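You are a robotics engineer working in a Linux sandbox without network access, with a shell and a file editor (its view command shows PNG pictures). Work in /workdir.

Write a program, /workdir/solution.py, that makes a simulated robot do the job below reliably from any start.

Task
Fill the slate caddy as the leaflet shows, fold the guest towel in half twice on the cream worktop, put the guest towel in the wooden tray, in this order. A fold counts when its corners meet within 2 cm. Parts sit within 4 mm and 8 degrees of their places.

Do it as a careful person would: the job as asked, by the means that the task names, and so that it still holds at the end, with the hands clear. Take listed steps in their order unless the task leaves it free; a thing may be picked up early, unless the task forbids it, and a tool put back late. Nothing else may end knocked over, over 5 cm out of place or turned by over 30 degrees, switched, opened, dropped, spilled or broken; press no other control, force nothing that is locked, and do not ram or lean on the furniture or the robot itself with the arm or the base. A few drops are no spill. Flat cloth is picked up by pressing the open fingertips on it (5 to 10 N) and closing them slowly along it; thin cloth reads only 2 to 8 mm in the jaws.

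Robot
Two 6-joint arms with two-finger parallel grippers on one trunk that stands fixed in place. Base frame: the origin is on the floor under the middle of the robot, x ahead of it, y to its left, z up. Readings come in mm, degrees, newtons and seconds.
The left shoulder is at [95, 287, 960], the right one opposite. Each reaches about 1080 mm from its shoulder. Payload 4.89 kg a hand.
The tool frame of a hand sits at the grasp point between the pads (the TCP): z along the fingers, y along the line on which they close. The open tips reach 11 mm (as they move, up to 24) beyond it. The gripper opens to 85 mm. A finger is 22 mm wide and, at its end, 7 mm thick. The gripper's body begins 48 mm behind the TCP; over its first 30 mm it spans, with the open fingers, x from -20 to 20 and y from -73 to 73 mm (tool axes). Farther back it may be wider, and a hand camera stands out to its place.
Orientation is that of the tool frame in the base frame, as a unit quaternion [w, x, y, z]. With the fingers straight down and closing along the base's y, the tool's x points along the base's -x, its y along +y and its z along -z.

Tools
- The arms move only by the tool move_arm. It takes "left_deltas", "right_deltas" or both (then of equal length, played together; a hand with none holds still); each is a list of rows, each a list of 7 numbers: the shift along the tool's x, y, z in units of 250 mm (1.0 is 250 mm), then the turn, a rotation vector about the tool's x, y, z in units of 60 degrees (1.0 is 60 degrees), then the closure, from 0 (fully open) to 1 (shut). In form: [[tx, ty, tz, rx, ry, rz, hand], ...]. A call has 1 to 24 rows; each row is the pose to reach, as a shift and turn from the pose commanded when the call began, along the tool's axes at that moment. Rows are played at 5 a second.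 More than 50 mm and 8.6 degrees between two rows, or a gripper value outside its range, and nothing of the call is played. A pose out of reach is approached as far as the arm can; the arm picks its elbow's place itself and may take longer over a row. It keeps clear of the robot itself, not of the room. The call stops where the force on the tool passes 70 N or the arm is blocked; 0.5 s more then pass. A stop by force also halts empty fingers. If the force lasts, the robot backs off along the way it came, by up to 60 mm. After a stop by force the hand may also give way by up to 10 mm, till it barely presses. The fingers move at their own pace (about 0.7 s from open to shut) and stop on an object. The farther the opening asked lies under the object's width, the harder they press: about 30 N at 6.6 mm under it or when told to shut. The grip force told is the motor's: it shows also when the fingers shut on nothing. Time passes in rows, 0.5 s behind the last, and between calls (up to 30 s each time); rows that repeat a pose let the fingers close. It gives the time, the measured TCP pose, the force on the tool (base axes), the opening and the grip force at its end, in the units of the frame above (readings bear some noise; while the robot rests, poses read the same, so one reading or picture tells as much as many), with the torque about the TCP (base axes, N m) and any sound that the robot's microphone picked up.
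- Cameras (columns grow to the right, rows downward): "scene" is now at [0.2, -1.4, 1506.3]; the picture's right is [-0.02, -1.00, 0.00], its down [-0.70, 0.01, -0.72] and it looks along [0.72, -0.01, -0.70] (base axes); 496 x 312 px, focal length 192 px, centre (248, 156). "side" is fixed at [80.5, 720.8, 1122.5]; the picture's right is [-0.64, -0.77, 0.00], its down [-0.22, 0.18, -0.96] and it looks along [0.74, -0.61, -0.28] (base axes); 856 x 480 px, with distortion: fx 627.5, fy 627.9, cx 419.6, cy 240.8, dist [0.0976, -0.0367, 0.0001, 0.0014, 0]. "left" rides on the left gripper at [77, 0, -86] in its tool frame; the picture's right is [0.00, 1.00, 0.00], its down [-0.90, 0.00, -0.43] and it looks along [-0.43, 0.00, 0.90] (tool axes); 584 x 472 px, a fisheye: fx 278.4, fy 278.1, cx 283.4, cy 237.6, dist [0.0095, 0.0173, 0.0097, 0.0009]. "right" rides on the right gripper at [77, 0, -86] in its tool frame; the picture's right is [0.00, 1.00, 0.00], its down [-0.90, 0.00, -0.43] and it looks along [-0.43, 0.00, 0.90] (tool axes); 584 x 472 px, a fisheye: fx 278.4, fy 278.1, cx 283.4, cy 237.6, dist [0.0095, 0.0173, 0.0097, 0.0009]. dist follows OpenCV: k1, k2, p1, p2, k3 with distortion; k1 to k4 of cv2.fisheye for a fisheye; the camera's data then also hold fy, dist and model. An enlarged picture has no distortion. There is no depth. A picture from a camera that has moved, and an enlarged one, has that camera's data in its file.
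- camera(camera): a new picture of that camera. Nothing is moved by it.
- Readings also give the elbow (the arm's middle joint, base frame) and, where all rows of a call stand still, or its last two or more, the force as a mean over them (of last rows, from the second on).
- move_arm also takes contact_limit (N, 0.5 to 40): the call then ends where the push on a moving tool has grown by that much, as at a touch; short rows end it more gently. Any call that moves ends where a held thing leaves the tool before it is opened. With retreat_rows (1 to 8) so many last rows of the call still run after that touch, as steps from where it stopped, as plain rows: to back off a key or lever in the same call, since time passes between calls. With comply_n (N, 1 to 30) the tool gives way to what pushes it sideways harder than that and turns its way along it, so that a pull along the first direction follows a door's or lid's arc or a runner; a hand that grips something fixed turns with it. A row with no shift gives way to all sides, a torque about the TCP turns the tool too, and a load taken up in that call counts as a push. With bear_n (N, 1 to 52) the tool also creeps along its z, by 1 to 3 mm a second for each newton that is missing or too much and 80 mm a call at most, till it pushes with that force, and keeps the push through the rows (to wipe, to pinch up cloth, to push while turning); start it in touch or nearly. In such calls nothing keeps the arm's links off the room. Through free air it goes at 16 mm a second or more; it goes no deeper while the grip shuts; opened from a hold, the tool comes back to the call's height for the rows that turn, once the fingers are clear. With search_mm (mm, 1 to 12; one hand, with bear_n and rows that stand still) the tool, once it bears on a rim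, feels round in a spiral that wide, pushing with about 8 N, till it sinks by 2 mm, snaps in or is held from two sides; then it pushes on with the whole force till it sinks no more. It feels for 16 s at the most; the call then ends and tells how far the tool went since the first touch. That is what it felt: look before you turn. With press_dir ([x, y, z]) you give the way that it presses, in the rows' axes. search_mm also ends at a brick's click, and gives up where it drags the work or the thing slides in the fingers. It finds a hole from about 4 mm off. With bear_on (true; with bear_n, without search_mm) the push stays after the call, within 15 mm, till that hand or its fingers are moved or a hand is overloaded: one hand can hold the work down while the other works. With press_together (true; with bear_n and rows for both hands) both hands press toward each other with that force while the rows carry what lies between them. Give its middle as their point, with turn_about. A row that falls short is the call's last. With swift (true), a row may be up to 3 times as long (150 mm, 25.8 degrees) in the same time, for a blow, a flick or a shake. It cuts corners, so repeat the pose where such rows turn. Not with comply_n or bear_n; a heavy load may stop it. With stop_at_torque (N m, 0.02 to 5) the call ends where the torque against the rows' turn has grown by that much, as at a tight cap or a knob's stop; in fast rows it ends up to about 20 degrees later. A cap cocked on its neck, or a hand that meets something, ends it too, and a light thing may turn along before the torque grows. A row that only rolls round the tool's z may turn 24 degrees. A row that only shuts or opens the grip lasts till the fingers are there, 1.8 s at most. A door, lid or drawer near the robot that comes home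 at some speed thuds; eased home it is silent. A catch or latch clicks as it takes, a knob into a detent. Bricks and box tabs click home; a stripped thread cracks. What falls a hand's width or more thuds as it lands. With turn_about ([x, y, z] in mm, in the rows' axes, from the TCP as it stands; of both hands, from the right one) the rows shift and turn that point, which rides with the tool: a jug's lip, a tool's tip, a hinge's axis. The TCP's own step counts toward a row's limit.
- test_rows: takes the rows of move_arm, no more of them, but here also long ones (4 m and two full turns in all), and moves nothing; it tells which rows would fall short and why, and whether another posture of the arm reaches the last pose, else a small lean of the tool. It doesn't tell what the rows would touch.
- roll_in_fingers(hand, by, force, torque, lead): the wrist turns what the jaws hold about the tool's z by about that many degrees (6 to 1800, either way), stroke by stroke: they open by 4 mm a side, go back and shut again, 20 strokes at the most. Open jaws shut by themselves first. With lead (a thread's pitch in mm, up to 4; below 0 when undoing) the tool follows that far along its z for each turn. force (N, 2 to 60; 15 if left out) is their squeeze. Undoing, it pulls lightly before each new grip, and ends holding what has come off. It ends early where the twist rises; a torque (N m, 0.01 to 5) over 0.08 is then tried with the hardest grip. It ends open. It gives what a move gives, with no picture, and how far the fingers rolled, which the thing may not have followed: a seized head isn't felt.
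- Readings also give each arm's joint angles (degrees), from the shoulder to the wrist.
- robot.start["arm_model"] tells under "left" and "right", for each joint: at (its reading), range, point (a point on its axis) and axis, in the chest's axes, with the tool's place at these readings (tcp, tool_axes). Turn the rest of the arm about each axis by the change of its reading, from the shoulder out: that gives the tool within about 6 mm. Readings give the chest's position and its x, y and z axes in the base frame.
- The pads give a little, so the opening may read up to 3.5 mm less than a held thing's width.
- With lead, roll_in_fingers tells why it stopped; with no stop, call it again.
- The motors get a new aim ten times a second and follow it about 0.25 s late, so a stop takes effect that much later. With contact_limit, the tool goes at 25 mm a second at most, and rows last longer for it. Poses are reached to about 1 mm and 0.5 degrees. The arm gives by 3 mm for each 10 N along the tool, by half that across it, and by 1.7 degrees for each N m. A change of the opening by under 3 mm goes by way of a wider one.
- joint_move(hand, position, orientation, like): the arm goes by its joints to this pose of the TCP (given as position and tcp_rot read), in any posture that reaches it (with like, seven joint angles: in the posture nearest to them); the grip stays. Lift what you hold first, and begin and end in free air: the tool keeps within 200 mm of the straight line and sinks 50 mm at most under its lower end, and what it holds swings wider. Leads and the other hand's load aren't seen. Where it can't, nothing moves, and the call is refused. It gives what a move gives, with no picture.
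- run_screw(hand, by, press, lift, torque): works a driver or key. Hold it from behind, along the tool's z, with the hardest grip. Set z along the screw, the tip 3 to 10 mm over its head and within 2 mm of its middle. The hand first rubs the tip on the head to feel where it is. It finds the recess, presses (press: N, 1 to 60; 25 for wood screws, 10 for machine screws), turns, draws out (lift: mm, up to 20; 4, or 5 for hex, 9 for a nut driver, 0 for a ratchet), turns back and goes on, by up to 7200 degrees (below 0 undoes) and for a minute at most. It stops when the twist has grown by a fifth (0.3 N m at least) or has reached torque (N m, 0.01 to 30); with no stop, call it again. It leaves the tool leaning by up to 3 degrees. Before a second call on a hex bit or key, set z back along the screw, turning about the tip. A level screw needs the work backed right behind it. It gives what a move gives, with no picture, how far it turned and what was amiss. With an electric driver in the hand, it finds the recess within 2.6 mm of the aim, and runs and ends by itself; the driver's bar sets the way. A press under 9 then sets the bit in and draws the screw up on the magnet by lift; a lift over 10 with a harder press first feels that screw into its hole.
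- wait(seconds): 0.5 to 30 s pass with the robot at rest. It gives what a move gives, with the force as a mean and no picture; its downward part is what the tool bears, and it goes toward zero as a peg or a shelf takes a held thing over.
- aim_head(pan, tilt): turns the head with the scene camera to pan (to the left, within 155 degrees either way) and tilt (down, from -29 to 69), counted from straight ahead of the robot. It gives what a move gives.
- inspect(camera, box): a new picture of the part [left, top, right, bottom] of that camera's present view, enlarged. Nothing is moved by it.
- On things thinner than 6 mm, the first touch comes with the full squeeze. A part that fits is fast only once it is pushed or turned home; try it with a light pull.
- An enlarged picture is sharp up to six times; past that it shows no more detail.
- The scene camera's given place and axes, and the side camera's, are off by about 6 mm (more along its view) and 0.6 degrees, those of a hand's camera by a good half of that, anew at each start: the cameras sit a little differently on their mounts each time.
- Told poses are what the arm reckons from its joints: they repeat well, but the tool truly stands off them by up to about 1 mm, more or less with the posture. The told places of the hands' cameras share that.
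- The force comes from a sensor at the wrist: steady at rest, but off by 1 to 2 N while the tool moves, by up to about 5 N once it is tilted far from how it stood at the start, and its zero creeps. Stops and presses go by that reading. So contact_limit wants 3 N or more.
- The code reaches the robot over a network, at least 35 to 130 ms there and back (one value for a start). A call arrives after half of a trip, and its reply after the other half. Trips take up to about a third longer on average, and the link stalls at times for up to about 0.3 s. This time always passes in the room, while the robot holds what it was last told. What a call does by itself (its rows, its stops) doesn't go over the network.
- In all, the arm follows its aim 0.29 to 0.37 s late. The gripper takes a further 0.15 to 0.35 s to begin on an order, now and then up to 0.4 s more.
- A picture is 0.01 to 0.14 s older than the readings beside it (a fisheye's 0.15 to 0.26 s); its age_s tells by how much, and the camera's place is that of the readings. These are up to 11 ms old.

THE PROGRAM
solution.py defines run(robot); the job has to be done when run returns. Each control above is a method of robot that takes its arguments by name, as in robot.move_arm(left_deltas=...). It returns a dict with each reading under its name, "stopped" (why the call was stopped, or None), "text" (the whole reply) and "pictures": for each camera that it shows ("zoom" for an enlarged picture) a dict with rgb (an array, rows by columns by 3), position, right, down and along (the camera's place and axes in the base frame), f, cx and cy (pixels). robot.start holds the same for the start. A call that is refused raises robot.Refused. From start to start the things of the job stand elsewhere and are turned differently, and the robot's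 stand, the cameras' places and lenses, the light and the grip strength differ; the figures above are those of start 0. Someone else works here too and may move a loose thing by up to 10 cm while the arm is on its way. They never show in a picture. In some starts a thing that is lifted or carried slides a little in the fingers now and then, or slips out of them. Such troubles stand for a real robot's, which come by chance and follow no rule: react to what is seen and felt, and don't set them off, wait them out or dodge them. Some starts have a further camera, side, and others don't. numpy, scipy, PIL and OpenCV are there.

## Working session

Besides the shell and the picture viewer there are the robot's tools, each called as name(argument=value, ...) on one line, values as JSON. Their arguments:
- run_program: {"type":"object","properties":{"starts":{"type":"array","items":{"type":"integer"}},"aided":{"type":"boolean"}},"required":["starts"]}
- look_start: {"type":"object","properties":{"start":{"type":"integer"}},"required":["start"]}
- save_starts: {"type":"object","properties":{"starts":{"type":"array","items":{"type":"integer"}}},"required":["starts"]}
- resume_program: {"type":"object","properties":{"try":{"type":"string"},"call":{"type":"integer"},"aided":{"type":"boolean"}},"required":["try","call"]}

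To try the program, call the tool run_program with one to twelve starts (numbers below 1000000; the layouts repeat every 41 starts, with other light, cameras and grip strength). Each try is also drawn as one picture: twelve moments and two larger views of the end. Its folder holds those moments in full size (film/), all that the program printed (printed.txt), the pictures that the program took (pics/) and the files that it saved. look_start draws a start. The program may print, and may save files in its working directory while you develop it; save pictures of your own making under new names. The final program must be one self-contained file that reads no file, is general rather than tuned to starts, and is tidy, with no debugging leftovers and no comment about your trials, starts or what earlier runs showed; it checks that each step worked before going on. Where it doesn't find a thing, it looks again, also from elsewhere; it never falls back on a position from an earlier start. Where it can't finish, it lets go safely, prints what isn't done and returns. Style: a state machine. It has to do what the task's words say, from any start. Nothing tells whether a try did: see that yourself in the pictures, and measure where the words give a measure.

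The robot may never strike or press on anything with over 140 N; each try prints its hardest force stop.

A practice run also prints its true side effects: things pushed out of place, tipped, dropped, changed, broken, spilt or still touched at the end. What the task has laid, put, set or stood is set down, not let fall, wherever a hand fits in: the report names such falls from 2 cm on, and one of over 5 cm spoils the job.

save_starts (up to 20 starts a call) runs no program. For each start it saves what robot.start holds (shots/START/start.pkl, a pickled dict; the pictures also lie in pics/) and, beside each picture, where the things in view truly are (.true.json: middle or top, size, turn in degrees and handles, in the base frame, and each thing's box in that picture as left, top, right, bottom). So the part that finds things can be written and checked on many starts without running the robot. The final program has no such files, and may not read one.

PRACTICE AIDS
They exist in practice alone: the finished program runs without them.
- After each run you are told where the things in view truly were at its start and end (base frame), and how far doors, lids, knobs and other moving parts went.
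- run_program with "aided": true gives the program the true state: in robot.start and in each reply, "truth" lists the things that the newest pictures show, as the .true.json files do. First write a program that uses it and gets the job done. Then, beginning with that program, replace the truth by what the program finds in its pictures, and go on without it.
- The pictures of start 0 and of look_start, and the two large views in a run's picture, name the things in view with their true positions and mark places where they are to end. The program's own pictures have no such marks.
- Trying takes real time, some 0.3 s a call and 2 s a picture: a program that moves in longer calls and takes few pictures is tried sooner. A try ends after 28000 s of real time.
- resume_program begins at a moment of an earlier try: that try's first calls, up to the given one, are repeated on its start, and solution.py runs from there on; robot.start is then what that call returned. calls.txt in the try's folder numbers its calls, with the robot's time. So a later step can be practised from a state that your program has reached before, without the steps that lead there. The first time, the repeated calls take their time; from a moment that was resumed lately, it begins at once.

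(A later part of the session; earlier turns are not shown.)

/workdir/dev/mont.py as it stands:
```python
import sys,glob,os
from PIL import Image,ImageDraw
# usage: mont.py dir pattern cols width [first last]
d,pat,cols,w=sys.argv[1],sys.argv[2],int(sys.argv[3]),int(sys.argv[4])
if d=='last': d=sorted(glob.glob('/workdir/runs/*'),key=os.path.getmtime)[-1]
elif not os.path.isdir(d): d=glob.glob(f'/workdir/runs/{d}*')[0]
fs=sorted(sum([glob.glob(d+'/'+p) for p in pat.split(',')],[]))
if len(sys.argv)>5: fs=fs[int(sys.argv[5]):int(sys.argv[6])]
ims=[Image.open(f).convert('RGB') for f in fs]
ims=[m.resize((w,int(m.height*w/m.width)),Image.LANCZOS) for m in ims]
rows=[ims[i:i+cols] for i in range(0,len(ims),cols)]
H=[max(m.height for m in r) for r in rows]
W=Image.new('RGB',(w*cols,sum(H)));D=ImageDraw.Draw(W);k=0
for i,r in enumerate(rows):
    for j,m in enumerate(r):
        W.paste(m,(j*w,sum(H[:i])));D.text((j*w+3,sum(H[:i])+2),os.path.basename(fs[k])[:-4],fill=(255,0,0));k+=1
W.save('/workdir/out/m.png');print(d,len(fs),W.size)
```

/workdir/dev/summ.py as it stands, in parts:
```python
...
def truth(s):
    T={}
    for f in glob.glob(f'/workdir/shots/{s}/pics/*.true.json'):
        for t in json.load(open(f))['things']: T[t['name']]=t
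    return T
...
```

```bash
cd /workdir
cat > dev/a_base.py <<'E'
import cv2
import numpy as np
from scipy import ndimage
from scipy.optimize import least_squares
from scipy.spatial.transform import Rotation

HANDS = ("left", "right")
UP = np.array([0.0, 0.0, 1.0])


class Trouble(Exception):
    """A step did not work."""


def unit(v):
    v = np.asarray(v, float)
    return v / max(np.linalg.norm(v), 1e-9)


def dist(a, b):
    return float(np.linalg.norm(np.asarray(a, float) - np.asarray(b, float)))


def heading(degrees):
    return np.array([np.cos(np.radians(degrees)), np.sin(np.radians(degrees))])


def bearing(v):
    return float(np.degrees(np.arctan2(v[1], v[0])))


def wrap(angle, period=360.0):
    return (angle + period / 2) % period - period / 2


def across(v):
    return np.array([-v[1], v[0]])


def at(xy, z):
    return np.array([xy[0], xy[1], z], float)


def turn(rotvec_degrees):
    return Rotation.from_rotvec(np.asarray(rotvec_degrees, float), degrees=True).as_matrix()


def spin(degrees):
    c, s = heading(degrees)
    return np.array([[c, -s, 0], [s, c, 0], [0, 0, 1.0]])


# ----------------------------------------------------------------------------
# Poses and kinematics
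# ----------------------------------------------------------------------------

FINGERS_DOWN = np.diag([-1.0, 1.0, -1.0])
ARM_BASE = {"left": np.array([60.0, 420.0, 960.0]), "right": np.array([60.0, -420.0, 960.0])}
INWARD = {"left": -1.0, "right": 1.0}
UPPER_ARM, FOREARM, WRIST_SIDE, WRIST_OUT, WRIST_TO_TCP = 425.0, 392.1, 133.3, 99.7, 242.0
CAMERA_ON_HAND = np.array([77.0, 0.0, -86.0])
FULL_OPENING = 85.0


class Pose:
    """A place of the TCP with the fingers' direction and opening.

    The fingers point down and are turned by yaw (at 0 they close along y and the hand's
    camera looks ahead); then they lean toward the level vector lean by its length in degrees.
    """

    def __init__(self, p, yaw=0.0, lean=(0.0, 0.0), gap=FULL_OPENING):
        self.p = np.array(p, float)
        self.yaw = float(yaw)
        self.lean = np.array(lean, float)
        self.gap = float(gap)

    @classmethod
    def from_matrix(cls, p, matrix, gap=FULL_OPENING):
        z = matrix[:, 2]
        lean = unit(z[:2]) * np.degrees(np.arccos(np.clip(-z[2], -1, 1)))
        level = turn([lean[1], -lean[0], 0]).T @ matrix
        return cls(p, bearing(-level[:, 0]), lean, gap)

    @property
    def R(self):
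        return turn([self.lean[1], -self.lean[0], 0]) @ spin(self.yaw) @ FINGERS_DOWN

    def but(self, **changes):
        values = dict(p=self.p, yaw=self.yaw, lean=self.lean, gap=self.gap)
        values.update(changes)
        return Pose(**values)

    def moved(self, shift):
        return self.but(p=self.p + shift)

    def lifted(self, z):
        return self.but(p=at(self.p, z))

    def toward(self, other, t):
        return Pose(self.p + (other.p - self.p) * t, self.yaw + (other.yaw - self.yaw) * t,
                    self.lean + (other.lean - self.lean) * t, self.gap + (other.gap - self.gap) * t)


def outward(hand, p):
    """The direction, in degrees, in which the arm lies when its hand is over p."""
    d = np.asarray(p)[:2] - ARM_BASE[hand][:2]
    side = np.arcsin(min(1.0, WRIST_SIDE / np.linalg.norm(d)))
    return bearing(d) - INWARD[hand] * np.degrees(side)


def unwound(hand, p, yaw, period=360.0):
    """The equivalent yaw that twists the wrist least."""
    middle = outward(hand, p)
    return middle + wrap(yaw - middle, period)


def posture(hand, pose, spare=8.0):
    """The arm's joints in the base frame (elbow and three at the wrist), or None out of reach."""
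    R, base = pose.R, ARM_BASE[hand]
    z = R[:, 2]
    wrist3 = pose.p - WRIST_TO_TCP * z
    if dist(wrist3[:2], base[:2]) < 2 * WRIST_SIDE:
        return None
    u = at(heading(outward(hand, wrist3)), 0)
    n = at(across(u), 0)
    if abs(z @ n) > 0.94:
        return None
    axis = unit(np.cross(z, n))
    wrist2 = wrist3 - WRIST_OUT * axis
    wrist1 = wrist2 - INWARD[hand] * WRIST_SIDE * n
    r, h = (wrist1 - base) @ u, wrist1[2] - base[2]
    span = np.hypot(r, h)
    if not 200 < span < UPPER_ARM + FOREARM - spare:
        return None
    roll = np.degrees(np.arctan2(np.cross(axis, -R[:, 0]) @ z, -axis @ R[:, 0]))
    if abs(roll) > 168 or abs(pose.yaw - outward(hand, wrist3) + roll) > 90:
        return None
    rise = np.arctan2(h, r) + np.arccos((span ** 2 + UPPER_ARM ** 2 - FOREARM ** 2) / (2 * span * UPPER_ARM))
    elbow = base + UPPER_ARM * (np.cos(rise) * u + np.sin(rise) * UP)
    return elbow, wrist1, wrist2, wrist3


def reachable(hand, *poses, spare=8.0):
    return all(posture(hand, pose, spare) is not None for pose in poses)


def within_reach(hand, pose, spare=10.0):
    """The pose, leant outward as little as it takes to reach it."""
    out = heading(outward(hand, pose.p))
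    for tilt in range(0, 62, 2):
        leant = pose.but(lean=pose.lean + out * tilt)
        if reachable(hand, leant, spare=spare):
            return leant
    raise Trouble(f"the {hand} hand does not reach {pose.p.round()}")


def tip_length(gap):
    """How far the fingertips stand out beyond the TCP at this opening."""
    return float(np.interp(gap, [0, 20, 35, 51, 68, 85], [24.3, 23.9, 22.8, 20.5, 16.7, 11.0]))


# ----------------------------------------------------------------------------
# Moving
# ----------------------------------------------------------------------------

class Arms:
    """Turns poses in the base frame into the robot's rows and keeps its latest readings."""

    def __init__(self, robot):
        self.robot = robot
        self.readings = robot.start
        self.aim = {}
        for hand in HANDS:
            squeezing = self.readings[hand + "_finger_force"] > 3
            self.aim[hand] = self.measured(hand).but(gap=0 if squeezing else min(self.width(hand), FULL_OPENING))

    def measured(self, hand):
        w, x, y, z = self.readings[hand + "_tcp_rot"]
        pose = Pose.from_matrix(self.readings[hand + "_position"], Rotation.from_quat([x, y, z, w]).as_matrix())
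        return pose.but(yaw=unwound(hand, pose.p, pose.yaw), gap=self.width(hand))

    def width(self, hand):
        return self.readings[hand + "_grip_width"]

    def force(self, hand):
        return np.array(self.readings[hand + "_force"])

    def wait(self, seconds):
        self.readings = self.robot.wait(seconds=seconds)

    def resync(self, hand):
        """Takes the measured pose as the commanded one, after a call that ended off its rows."""
        pose, old = self.measured(hand), self.aim[hand]
        self.aim[hand] = pose.but(yaw=old.yaw + wrap(pose.yaw - old.yaw), gap=old.gap)

    def play(self, rows, **options):
        """Plays lists of poses, one pose a row. Returns why it was stopped, or None."""
        count = max(len(poses) for poses in rows.values())
        rows = {hand: poses + poses[-1:] * (count - len(poses)) for hand, poses in rows.items()}
        for first in range(0, count, 24):
            deltas = {}
            for hand, poses in rows.items():
                origin, back = self.aim[hand].p, self.aim[hand].R.T
                deltas[hand + "_deltas"] = [
                    [*(back @ (pose.p - origin) / 250).tolist(),
                     *(Rotation.from_matrix(back @ pose.R).as_rotvec(degrees=True) / 60).tolist(),
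                     float(np.clip(1 - pose.gap / FULL_OPENING, 0, 1))] for pose in poses[first:first + 24]]
            self.readings = self.robot.move_arm(**deltas, **options)
            stopped = self.readings["stopped"]
            for hand, poses in rows.items():
                self.aim[hand] = poses[first:first + 24][-1]
                if stopped or "bear_n" in options:
                    self.resync(hand)
            if stopped:
                return stopped
        return None

    def move(self, goals, step=46.0, rows=1, hold=0, **options):
        """Moves hands together along straight legs; goals holds a pose or a list of poses for each hand."""
        legs = {hand: [self.aim[hand]] + (way if isinstance(way, list) else [way]) for hand, way in goals.items()}
        count = max(len(way) for way in legs.values())
        legs = {hand: way + way[-1:] * (count - len(way)) for hand, way in legs.items()}
        played = {hand: [] for hand in legs}
        for k in range(1, count):
            n = rows
            for way in legs.values():
                a, b = way[k - 1], way[k]
                angle = np.hypot(b.yaw - a.yaw, dist(a.lean, b.lean))
                n = max(n, int(np.ceil(dist(a.p, b.p) / step)), int(np.ceil(angle / 7.5)))
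            for hand, way in legs.items():
                played[hand] += [way[k - 1].toward(way[k], j / n) for j in range(1, n + 1)]
        return self.play({hand: poses + poses[-1:] * hold for hand, poses in played.items()}, **options)
E
cat > dev/x_dev.py <<'E'

import time, pickle, json
class Spy:
    """Wraps the robot: remembers truth, logs stops."""
    def __init__(s,robot):
        s._r=robot; s.start=robot.start; s.Refused=robot.Refused; s.truth={}; s._note(robot.start); s.cams={}; s.n=0; s.t0=time.time()
    def _note(s,r):
        for t in r.get('truth') or []: s.truth[t['name']]=t
        if 'left_position' in r: s.r=r
        return r
    def __getattr__(s,k):
        f=getattr(s._r,k)
        def g(**a):
            r=s._note(f(**a)); s.n+=1
            if r.get('stopped') and 'changed by as much' not in r['stopped']: print('  STOP',s.n,r['stopped'][:200])
            return r
        return g
    def zoom(s,cam,p,rad):
        if cam not in s.cams or cam in HANDS:
            s.cams[cam]=s.camera(camera=cam)['pictures'][cam]
        c=s.cams[cam]; d=np.array(p)-c['position']; v=np.array([d@c['right'],d@c['down'],d@c['along']])
        if c.get('model')=='fisheye':
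            th=np.arctan2(np.hypot(*v[:2]),v[2]); u=v[:2]/np.hypot(*v[:2])*th*c['f']; k=c['f']*rad/np.linalg.norm(v)
        else: u=v[:2]/v[2]*c['f']; k=c['f']*rad/v[2]
        u=u+[c['cx'],c['cy']]; H,W=c['rgb'].shape[:2]
        ky=k if cam in HANDS else k*0.63
        box=[int(max(0,u[0]-k)),int(max(0,u[1]-ky)),int(min(W,u[0]+k)),int(min(H,u[1]+ky))]
        return s.inspect(camera=cam,box=box)['pictures']['zoom']
    def st(s,tag=''):
        r=s.r
        print(f'[{s.n} {time.time()-s.t0:.0f}s]',tag,'t',r['t'],*[f"{h[0]} {np.round(r[h+'_position']).astype(int).tolist()} F{r[h+'_force']} w{r[h+'_grip_width']}" for h in HANDS])
    def own(s): return np.array(s.truth['guest towel']['own_corners'])
    def tw(s,tag=''):
        t=s.truth['guest towel']; print('    towel',np.array(t['own_corners']).astype(int).tolist(),'open',t['lies_open'],'top',t['top_z'],{k:v for k,v in t.items() if k not in('name','centre','own_corners','lies_open','top_z','corners','box')} or '')
    def snap(s,tag,p,rad=300,cams=('scene','side')):
        for c in cams: s.zoom(c,p,rad)
        s.st(tag); s.tw(tag)
E
cat > dev/e2.py <<'E'
def pinch(A,S,hand,xy,closing,gap=40,press=7,z0=790):
    yaw=unwound(hand,xy,bearing(closing)-90,180)
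    top=within_reach(hand,Pose(at(xy,860),yaw,gap=gap))
    print('lean',top.lean,yaw)
    A.move({hand:[top,top.lifted(z0)]})
    A.move({hand:top.lifted(750)},contact_limit=4); S.st('touch')
    A.move({hand:A.aim[hand].but(gap=0)},rows=6,hold=1,bear_n=press); S.st('pinch')
    A.move({hand:A.aim[hand].moved(UP*40)}); S.st('up')
def run(robot):
    S=Spy(robot); A=Arms(S)
    A.move({'left':Pose([550,450,1100]),'right':Pose([550,-350,1100])})
    C=S.own(); m=np.array(S.truth['guest towel']['centre'])
    d=unit((m-C[2])[:2])
    pinch(A,S,'right',C[2][:2]+d*8,d)
    A.move({'right':[Pose([740,-40,1000],0,gap=0),within_reach('right',Pose([700,60,1270],0,gap=0))]})
    A.wait(1); S.snap('hang',[700,60,1030],450)
    A.move({'right':[within_reach('right',Pose([700,60,1215],0,gap=0)),within_reach('right',Pose([700,-130,1020],0,gap=0))]},step=30)
    S.snap('tail',[700,0,800],300)
    C=S.own(); m=np.array(S.truth['guest towel']['centre'])
    d=unit((m-C[0])[:2])
    pinch(A,S,'left',C[0][:2]+d*8,d)
    S.snap('tail pinched',[700,0,800],300)
    A.move({'left':Pose([700,170,1050],0,gap=0),'right':Pose([700,-220,1050],0,gap=0)},step=30)
    A.wait(0.5);S.snap('both',[700,-25,950],400)
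    for i in range(5):
        st=A.move({'left':A.aim['left'].moved([0,7,0]),'right':A.aim['right'].moved([0,-7,0])},hold=3); S.st('stretch')
        if A.force('right')[1]-A.force('left')[1]>6: break
    S.snap('stretched',[700,-25,950],400)
E
cat dev/a_base.py dev/x_dev.py dev/e2.py > solution.py
```

```text
(no output)
```

run_program(starts=[4,6], aided=true)

```text
start 4: the program ran to its end; ended at 42 s after 31 calls; force stops 0; side effects: hk towel is still touched; picture: runs/006_start4/film.png
truly, at the start (base frame, mm): slate caddy middle [760.0, 241.0, 753.0], turned -99.0 degrees; mini shampoo middle [743.0, 537.0, 780.0], turned 57.0 degrees; mini conditioner middle [727.0, 596.0, 780.0], turned -145.0 degrees; mini lotion middle [920.0, 449.0, 780.0], turned -66.0 degrees; mini shower gel middle [785.0, 404.0, 780.0], turned -120.0 degrees; guest soap middle [699.0, 376.0, 770.0], turned -136.0 degrees; dental kit middle [857.0, 388.0, 782.0], turned -133.0 degrees; guest towel middle [797.0, 33.0, 761.0], its own corners [[800.0, 125.0, 743.0], [758.0, -7.0, 743.0], [785.0, -109.0, 763.0], [862.0, 99.0, 744.0]], 27% lying open; cream worktop top [955.0, 0.0, 740.0], turned -90.0 degrees; towel tray top [770.0, -335.0, 746.0], turned -90.0 degrees; wooden tray middle [770.0, -335.0, 751.0], turned -90.0 degrees
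truly, at the end (base frame, mm): slate caddy middle [760.0, 241.0, 753.0], turned -99.0 degrees; mini shampoo middle [743.0, 537.0, 780.0], turned 57.0 degrees; mini conditioner middle [727.0, 596.0, 780.0], turned -145.0 degrees; mini lotion middle [920.0, 449.0, 780.0], turned -66.0 degrees; mini shower gel middle [785.0, 404.0, 780.0], turned -120.0 degrees; guest soap middle [699.0, 376.0, 770.0], turned -136.0 degrees; dental kit middle [857.0, 388.0, 782.0], turned -133.0 degrees; guest towel middle [697.0, 169.0, 868.0], its own corners [[703.0, 246.0, 927.0], [645.0, 83.0, 743.0], [809.0, 53.0, 743.0], [699.0, 236.0, 921.0]], 27% lying open; cream worktop top [955.0, 0.0, 740.0], turned -90.0 degrees; towel tray top [770.0, -335.0, 746.0], turned -90.0 degrees; wooden tray middle [770.0, -335.0, 751.0], turned -90.0 degrees
lean [0. 0.] -4.830419958289941
[3 9s] touch t 7.1 l [550, 450, 1100] F[-0.7, 0.3, 0.3] w85.2 r [786, -101, 769] F[-0.7, 0.2, 2.6] w40.0
[4 18s] pinch t 11.2 l [550, 450, 1100] F[-0.5, 0.1, 0.7] w85.2 r [786, -100, 769] F[0.3, 0.2, 7.0] w0.0
[5 21s] up t 12.1 l [550, 450, 1100] F[-0.5, -0.3, 0.1] w85.2 r [786, -102, 806] F[-0.4, 0.0, -0.2] w0.0
[11 28s] hang t 16.9 l [550, 450, 1100] F[0.1, 0.5, 0.4] w85.2 r [705, 59, 1267] F[0.3, 0.1, -0.1] w0.0
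    towel [[800, 125, 743], [752, -12, 743], [793, -130, 743], [862, 99, 747]] open 0.29 top 796.0 
[14 32s] tail t 20.3 l [550, 450, 1100] F[0.4, 0.6, 0.3] w85.2 r [702, -131, 1017] F[0.2, 0.4, -0.1] w0.0
    towel [[800, 125, 743], [752, -12, 743], [793, -130, 743], [862, 99, 747]] open 0.29 top 796.0 
lean [0. 0.] -0.5729386976834601
[16 41s] touch t 25.4 l [799, 117, 773] F[0.8, -0.6, 1.8] w40.4 r [702, -131, 1018] F[0.6, -0.6, 0.1] w0.0
[17 55s] pinch t 29.9 l [800, 116, 773] F[0.3, -1.6, 8.0] w8.1 r [702, -131, 1018] F[-0.1, 0.2, -0.5] w0.0
[18 58s] up t 30.9 l [800, 117, 808] F[-0.1, 0.6, 0.6] w6.0 r [702, -131, 1018] F[0.1, -0.1, 0.2] w0.0
[20 60s] tail pinched t 30.9 l [800, 117, 808] F[-0.1, 0.6, 0.6] w6.0 r [702, -131, 1018] F[0.1, -0.1, 0.2] w0.0
    towel [[787, 146, 743], [752, -12, 743], [793, -130, 743], [862, 119, 748]] open 0.3 top 804.0 
[24 73s] both t 34.5 l [701, 170, 1047] F[1.1, 0.2, -0.2] w6.0 r [702, -220, 1048] F[0.1, 0.4, -0.5] w0.0
    towel [[701, 211, 926], [644, 81, 743], [812, 51, 743], [699, 206, 921]] open 0.24 top 1039.0 
[25 78s] stretch t 36.2 l [701, 177, 1047] F[-0.3, -0.3, -0.3] w6.0 r [702, -228, 1048] F[-0.2, 0.5, 0.5] w0.0
[26 83s] stretch t 37.7 l [701, 184, 1047] F[0.1, 0.3, -0.1] w6.0 r [702, -235, 1048] F[-0.1, 0.7, 0.1] w0.0
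[27 89s] stretch t 39.2 l [701, 191, 1047] F[-0.6, 0.0, -0.4] w6.0 r [702, -241, 1048] F[0.2, 0.0, -0.5] w0.0
[28 94s] stretch t 40.7 l [701, 198, 1046] F[0.8, -0.5, 0.0] w6.0 r [702, -248, 1047] F[0.4, 0.0, -0.1] w0.0
[29 99s] stretch t 42.3 l [701, 205, 1047] F[0.5, -0.3, 0.0] w6.0 r [702, -256, 1047] F[0.5, -0.1, 0.4] w0.0
[31 101s] stretched t 42.3 l [701, 205, 1047] F[0.5, -0.3, 0.0] w6.0 r [702, -256, 1047] F[0.5, -0.1, 0.4] w0.0
    towel [[703, 247, 927], [645, 83, 743], [809, 53, 743], [699, 236, 921]] open 0.27 top 1040.0

start 6: the program ran to its end; ended at 37 s after 27 calls; force stops 0; side effects: hk towel is still touched; picture: runs/006_start6/film.png
truly, at the start (base frame, mm): slate caddy middle [814.0, 269.0, 753.0], turned -89.0 degrees; mini shampoo middle [866.0, 183.0, 780.0], turned 47.0 degrees; mini conditioner middle [955.0, 395.0, 780.0], turned 149.0 degrees; mini lotion middle [797.0, 382.0, 780.0], turned 28.0 degrees; mini shower gel middle [850.0, 381.0, 780.0], turned 24.0 degrees; guest soap middle [841.0, 450.0, 770.0], turned -165.0 degrees; dental kit middle [736.0, 406.0, 782.0], turned 33.0 degrees; guest towel middle [852.0, -66.0, 761.0], its own corners [[906.0, 10.0, 743.0], [798.0, -78.0, 743.0], [761.0, -160.0, 749.0], [939.0, -43.0, 743.0]], 26% lying open; cream worktop top [1005.0, 0.0, 740.0], turned -90.0 degrees; towel tray top [820.0, -335.0, 746.0], turned -90.0 degrees
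truly, at the end (base frame, mm): slate caddy middle [814.0, 269.0, 753.0], turned -89.0 degrees; mini shampoo middle [866.0, 183.0, 780.0], turned 47.0 degrees; mini conditioner middle [955.0, 395.0, 780.0], turned 149.0 degrees; mini lotion middle [797.0, 382.0, 780.0], turned 28.0 degrees; mini shower gel middle [850.0, 381.0, 780.0], turned 24.0 degrees; guest soap middle [841.0, 450.0, 770.0], turned -165.0 degrees; dental kit middle [736.0, 406.0, 782.0], turned 33.0 degrees; guest towel middle [703.0, 23.0, 978.0], its own corners [[701.0, 174.0, 1012.0], [701.0, -35.0, 884.0], [705.0, -226.0, 1019.0], [684.0, 87.0, 812.0]], 19% lying open; cream worktop top [1005.0, 0.0, 740.0], turned -90.0 degrees; towel tray top [820.0, -335.0, 746.0], turned -90.0 degrees; wooden tray middle [820.0, -335.0, 751.0], turned -90.0 degrees
lean [0. 0.] -44.07096068057794
[3 8s] touch t 6.9 l [550, 450, 1100] F[-0.4, -0.4, 0.3] w85.0 r [767, -154, 768] F[-0.3, -0.4, 2.4] w40.2
[4 19s] pinch t 10.6 l [550, 450, 1100] F[-0.2, 0.0, 0.1] w85.0 r [768, -153, 769] F[1.3, 1.4, 6.9] w3.8
[5 22s] up t 11.5 l [550, 450, 1100] F[0.2, -0.1, 0.5] w85.0 r [767, -154, 804] F[0.7, -0.4, -1.4] w3.8
[11 39s] hang t 16.4 l [550, 450, 1100] F[-0.3, 0.2, 0.3] w85.0 r [700, 60, 1266] F[-0.6, -0.6, 0.5] w3.5
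    towel [[777, 57, 772], [706, -11, 1018], [714, 63, 1242], [708, 12, 875]] open 0.11 top 1258.0 
[14 48s] tail t 20.1 l [550, 450, 1100] F[-0.1, -0.1, -0.2] w85.0 r [699, -130, 1016] F[0.2, 0.0, -0.2] w3.5
    towel [[802, 44, 743], [640, -161, 765], [706, -131, 989], [765, -62, 743]] open 0.26 top 1004.0 
lean [0. 0.] -33.936499466656684
[16 61s] touch t 25.6 l [796, 36, 771] F[-0.1, 0.2, 2.7] w40.2 r [699, -130, 1016] F[0.3, -0.1, -0.7] w3.5
[17 78s] pinch t 30.4 l [797, 36, 773] F[0.3, 0.0, 6.7] w9.4 r [699, -130, 1016] F[0.3, -0.6, -0.6] w3.5
[18 83s] up t 31.3 l [796, 36, 808] F[-0.2, -0.2, 0.0] w9.1 r [699, -130, 1016] F[-0.1, 0.4, -1.0] w3.5
[20 85s] tail pinched t 31.3 l [796, 36, 808] F[-0.2, -0.2, 0.0] w9.1 r [699, -130, 1016] F[-0.1, 0.4, -1.0] w3.5
    towel [[799, 36, 775], [657, -159, 760], [706, -131, 989], [773, -53, 746]] open 0.24 top 1004.0 
[24 100s] both t 35.3 l [699, 168, 1047] F[-0.3, -4.1, -0.4] w8.8 r [699, -219, 1046] F[0.2, 3.6, -0.8] w3.8
    towel [[700, 169, 1012], [702, -37, 872], [705, -220, 1019], [676, 91, 808]] open 0.2 top 1035.0 
[25 105s] stretch t 37.0 l [699, 175, 1047] F[-0.5, -7.1, -0.7] w9.1 r [699, -225, 1046] F[0.0, 7.2, -1.4] w3.8
[27 107s] stretched t 37.0 l [699, 175, 1047] F[-0.5, -7.1, -0.7] w9.1 r [699, -225, 1046] F[0.0, 7.2, -1.4] w3.8
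    towel [[701, 174, 1012], [701, -35, 884], [705, -226, 1019], [683, 87, 812]] open 0.19 top 1035.0
```

```bash
cd /workdir; ls runs; python3 dev/mont.py 006 'pics/*zoom.png' 4 480
```

```text
004_start0
005_start4
006_start4
006_start6
/workdir/runs/006_start4 10 (1920, 903)
```

View /workdir/out/m.png

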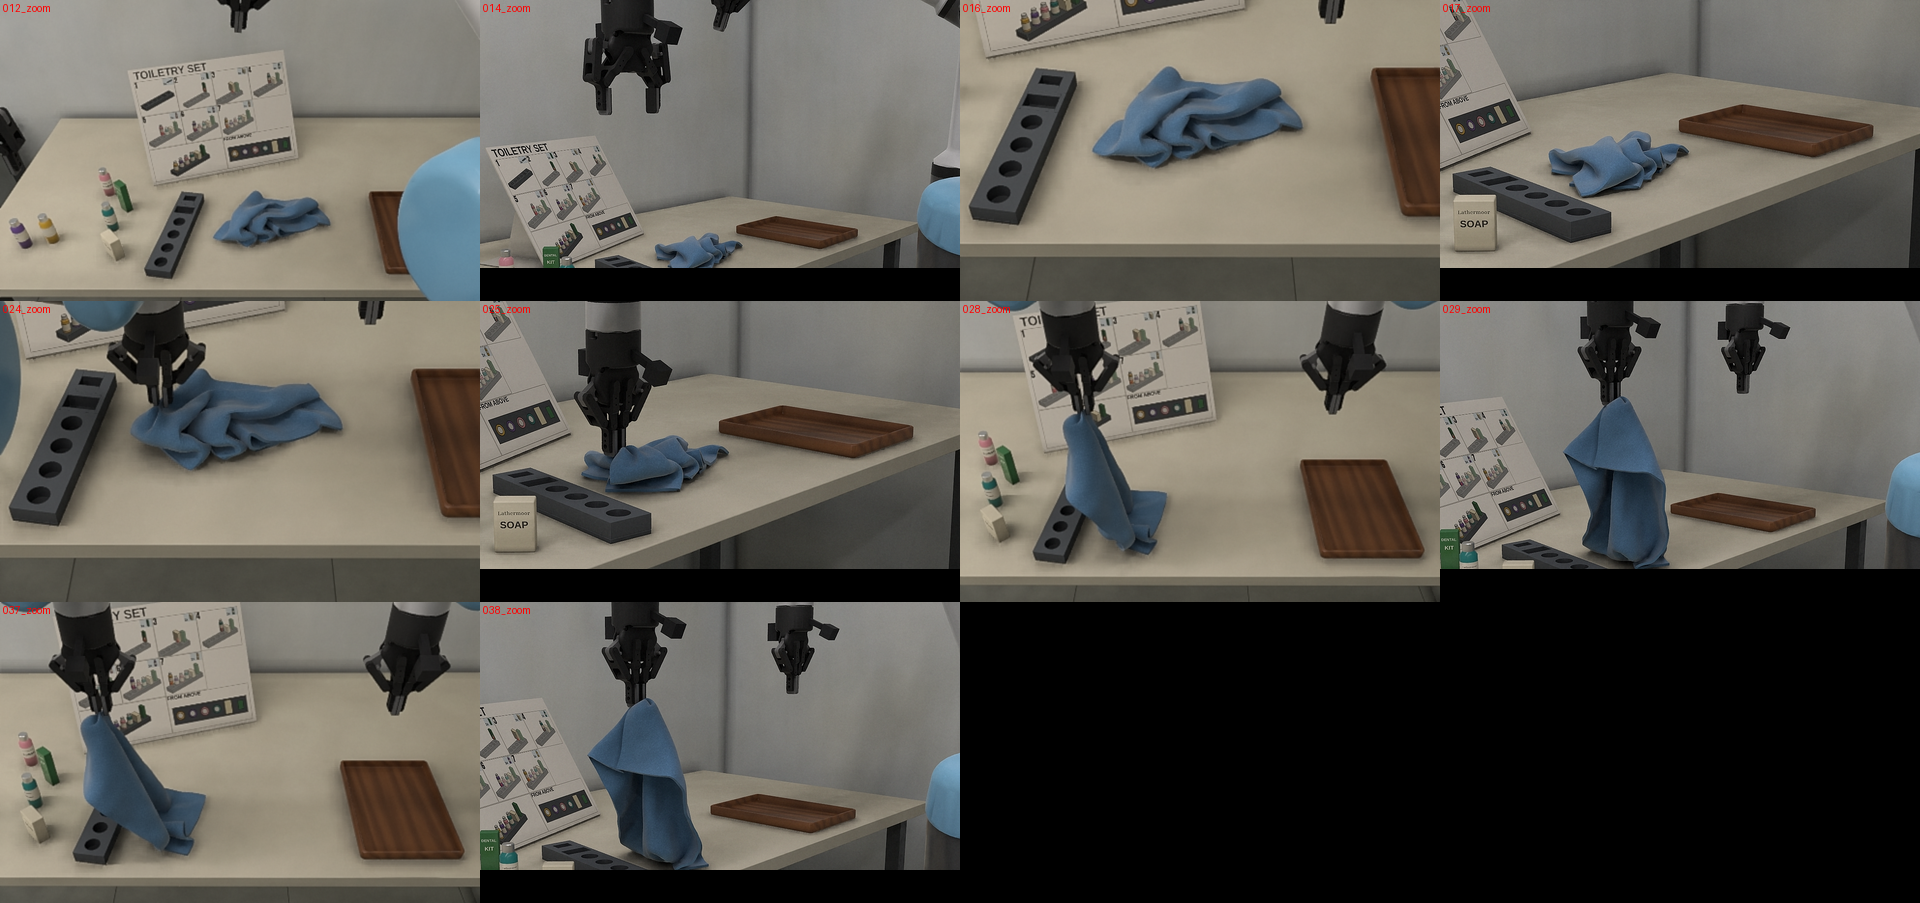

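```bash
cd /workdir; python3 dev/mont.py 006_start6 'pics/*zoom.png' 4 480; ls -l --time-style=full-iso runs/006*/printed.txt runs/006*/pics/000_left.png
```

```text
/workdir/runs/006_start6 10 (1920, 903)
-rw-r--r-- 1 agent agent 356949 1970-01-01 00:00:00.000000000 +0000 runs/006_start4/pics/000_left.png
-rw-r--r-- 1 agent agent   2284 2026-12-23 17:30:43.743599569 +0000 runs/006_start4/printed.txt
-rw-r--r-- 1 agent agent 390553 1970-01-01 00:00:00.000000000 +0000 runs/006_start6/pics/000_left.png
-rw-r--r-- 1 agent agent   1870 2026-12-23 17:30:50.403599850 +0000 runs/006_start6/printed.txt
```

View /workdir/out/m.png

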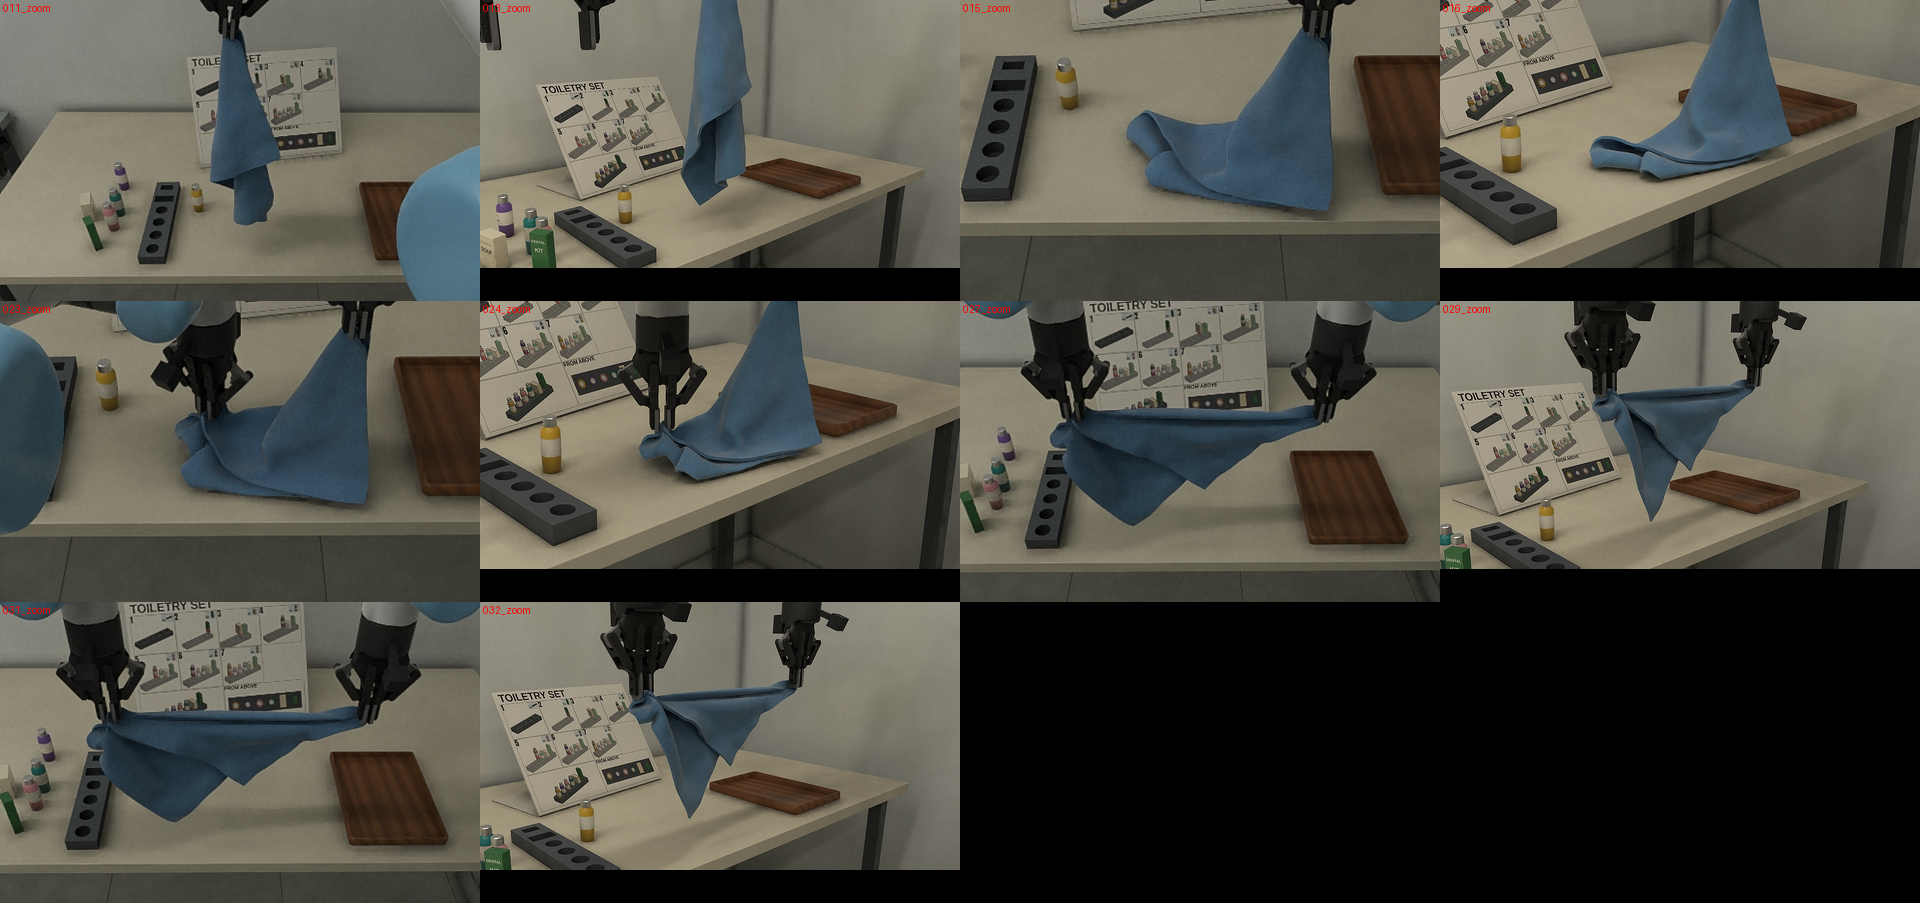

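```bash
cd /workdir; cat > dev/e3.py <<'E'
def pinch(A,S,hand,xy,closing,gap=40,press=7,z0=785,yaw=None):
    if yaw is None: yaw=unwound(hand,xy,bearing(closing)-90,180)
    top=within_reach(hand,Pose(at(xy,860),yaw,gap=gap))
    A.move({hand:[top,top.lifted(z0)]})
    A.move({hand:top.lifted(750)},contact_limit=4)
    A.move({hand:A.aim[hand].but(gap=0)},rows=5,hold=1,bear_n=press); S.st('pinch')
    A.move({hand:A.aim[hand].moved(UP*30)}); S.st('up')
def stretch(A,S,maxd,step=8,F=2.5):
    while True:
        l,r=A.aim['left'],A.aim['right']; d=unit(l.p-r.p)
        f=(A.force('right')-A.force('left'))@d/2
        if f>F or dist(l.p,r.p)>maxd: break
        A.move({'left':l.moved(d*step),'right':r.moved(-d*step)},hold=2)
    S.st(f'stretched {dist(l.p,r.p):.0f} {f:.1f}')
def run(robot):
    S=Spy(robot); A=Arms(S)
    A.move({'left':Pose([500,450,1100]),'right':Pose([550,-350,1100])})
    S.camera(camera='scene')
    tray=S.truth['towel tray']['top']; X=tray[0]-165; Y=tray[1]+95+185
    print('X,Y',X,Y,[ (k,S.truth[k]['centre'],S.truth[k]['yaw']) for k in S.truth if k=='leaflet'])
    C=S.own(); m=np.array(S.truth['guest towel']['centre'])
    d=unit((m-C[2])[:2])
    pinch(A,S,'right',C[2][:2]+d*14,across(d),gap=55,z0=800)
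    H=within_reach('right',Pose([X+70,Y,1330],0,gap=0))
    A.move({'right':[Pose([X+130,Y-30,1000],0,gap=0),H],'left':[A.aim['left'],Pose([X-100,Y+200,900],-35,heading(-35)*70)]})
    A.wait(1); S.snap('hang',[X+70,Y,1030],450)
    C=S.own(); k=np.argmin(C[:,2]); c=C[k]
    G=Pose(c+UP*12,-35,heading(-35)*70,gap=70); z=G.R[:,2]; G=G.moved(-z*5)
    print(reachable('left',G,G.moved(-z*100)))
    A.move({'left':G.moved(-z*100)})
    S.zoom('left',c,120); S.tw()
    C=S.own(); c=C[k]; G=G.but(p=c+UP*12-z*5)
    A.move({'left':G},step=30)
    A.move({'left':G.but(gap=0)},rows=3,hold=2); S.st('airgrasp'); S.zoom('left',c,80); S.tw()
    L=Pose([X+40,Y+190,1020],90,gap=0); R=Pose([X+40,Y-190,1020],0,gap=0)
    A.move({'left':[Pose([X+40,Y+130,930],20,heading(-35)*40,gap=0),L],'right':[H.toward(R,0.5),R]})
    stretch(A,S,500)
    S.snap('ears',[X+40,Y,900],400)
    w=dist(A.aim['left'].p,A.aim['right'].p)/2-6
    def both(x,z,w=w,yl=90,yr=0): return {'left':within_reach('left',Pose([x,Y+w,z],yl,gap=0)),'right':within_reach('right',Pose([x,Y-w,z],yr,gap=0))}
    A.move(both(X-20,960)); 
    A.move(both(X+230,800),step=30)
    S.snap('ears down',[X+130,Y,780],330)
    A.move({'right':A.aim['right'].moved([0,80,-10])}); A.move({'right':A.aim['right'].but(gap=50)},hold=1)
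    A.move({'right':A.aim['right'].moved([-50,0,150])})
    S.snap('released',[X+130,Y,780],330,('scene',))
    C=S.own(); e=3-k; m=np.array(S.truth['guest towel']['centre'])
    d=unit(unit((C[k]-C[e])[:2])+unit((m-C[e])[:2]))
    pinch(A,S,'right',C[e][:2]+d*16,across(d),gap=45)
    S.tw()
    L=Pose([X+80,Y+100,1190],90,gap=0); R=Pose([X+80,Y-100,1190],A.aim['right'].yaw,gap=0)
    A.move({'left':within_reach('left',L),'right':within_reach('right',R)})
    stretch(A,S,320,5)
    S.snap('hanging flat',[X+80,Y,950],400)
    w=dist(A.aim['left'].p,A.aim['right'].p)/2-3; yr=A.aim['right'].yaw
    A.move(both(X+220,1190,w,90,yr));A.move(both(X+260,1140,w,90,yr))
    A.move(both(X-100,790,w,90,yr),step=30)
    S.snap('down',[X+130,Y,780],330)
E
cat dev/a_base.py dev/x_dev.py dev/e3.py > solution.py
```

```text
(no output)
```

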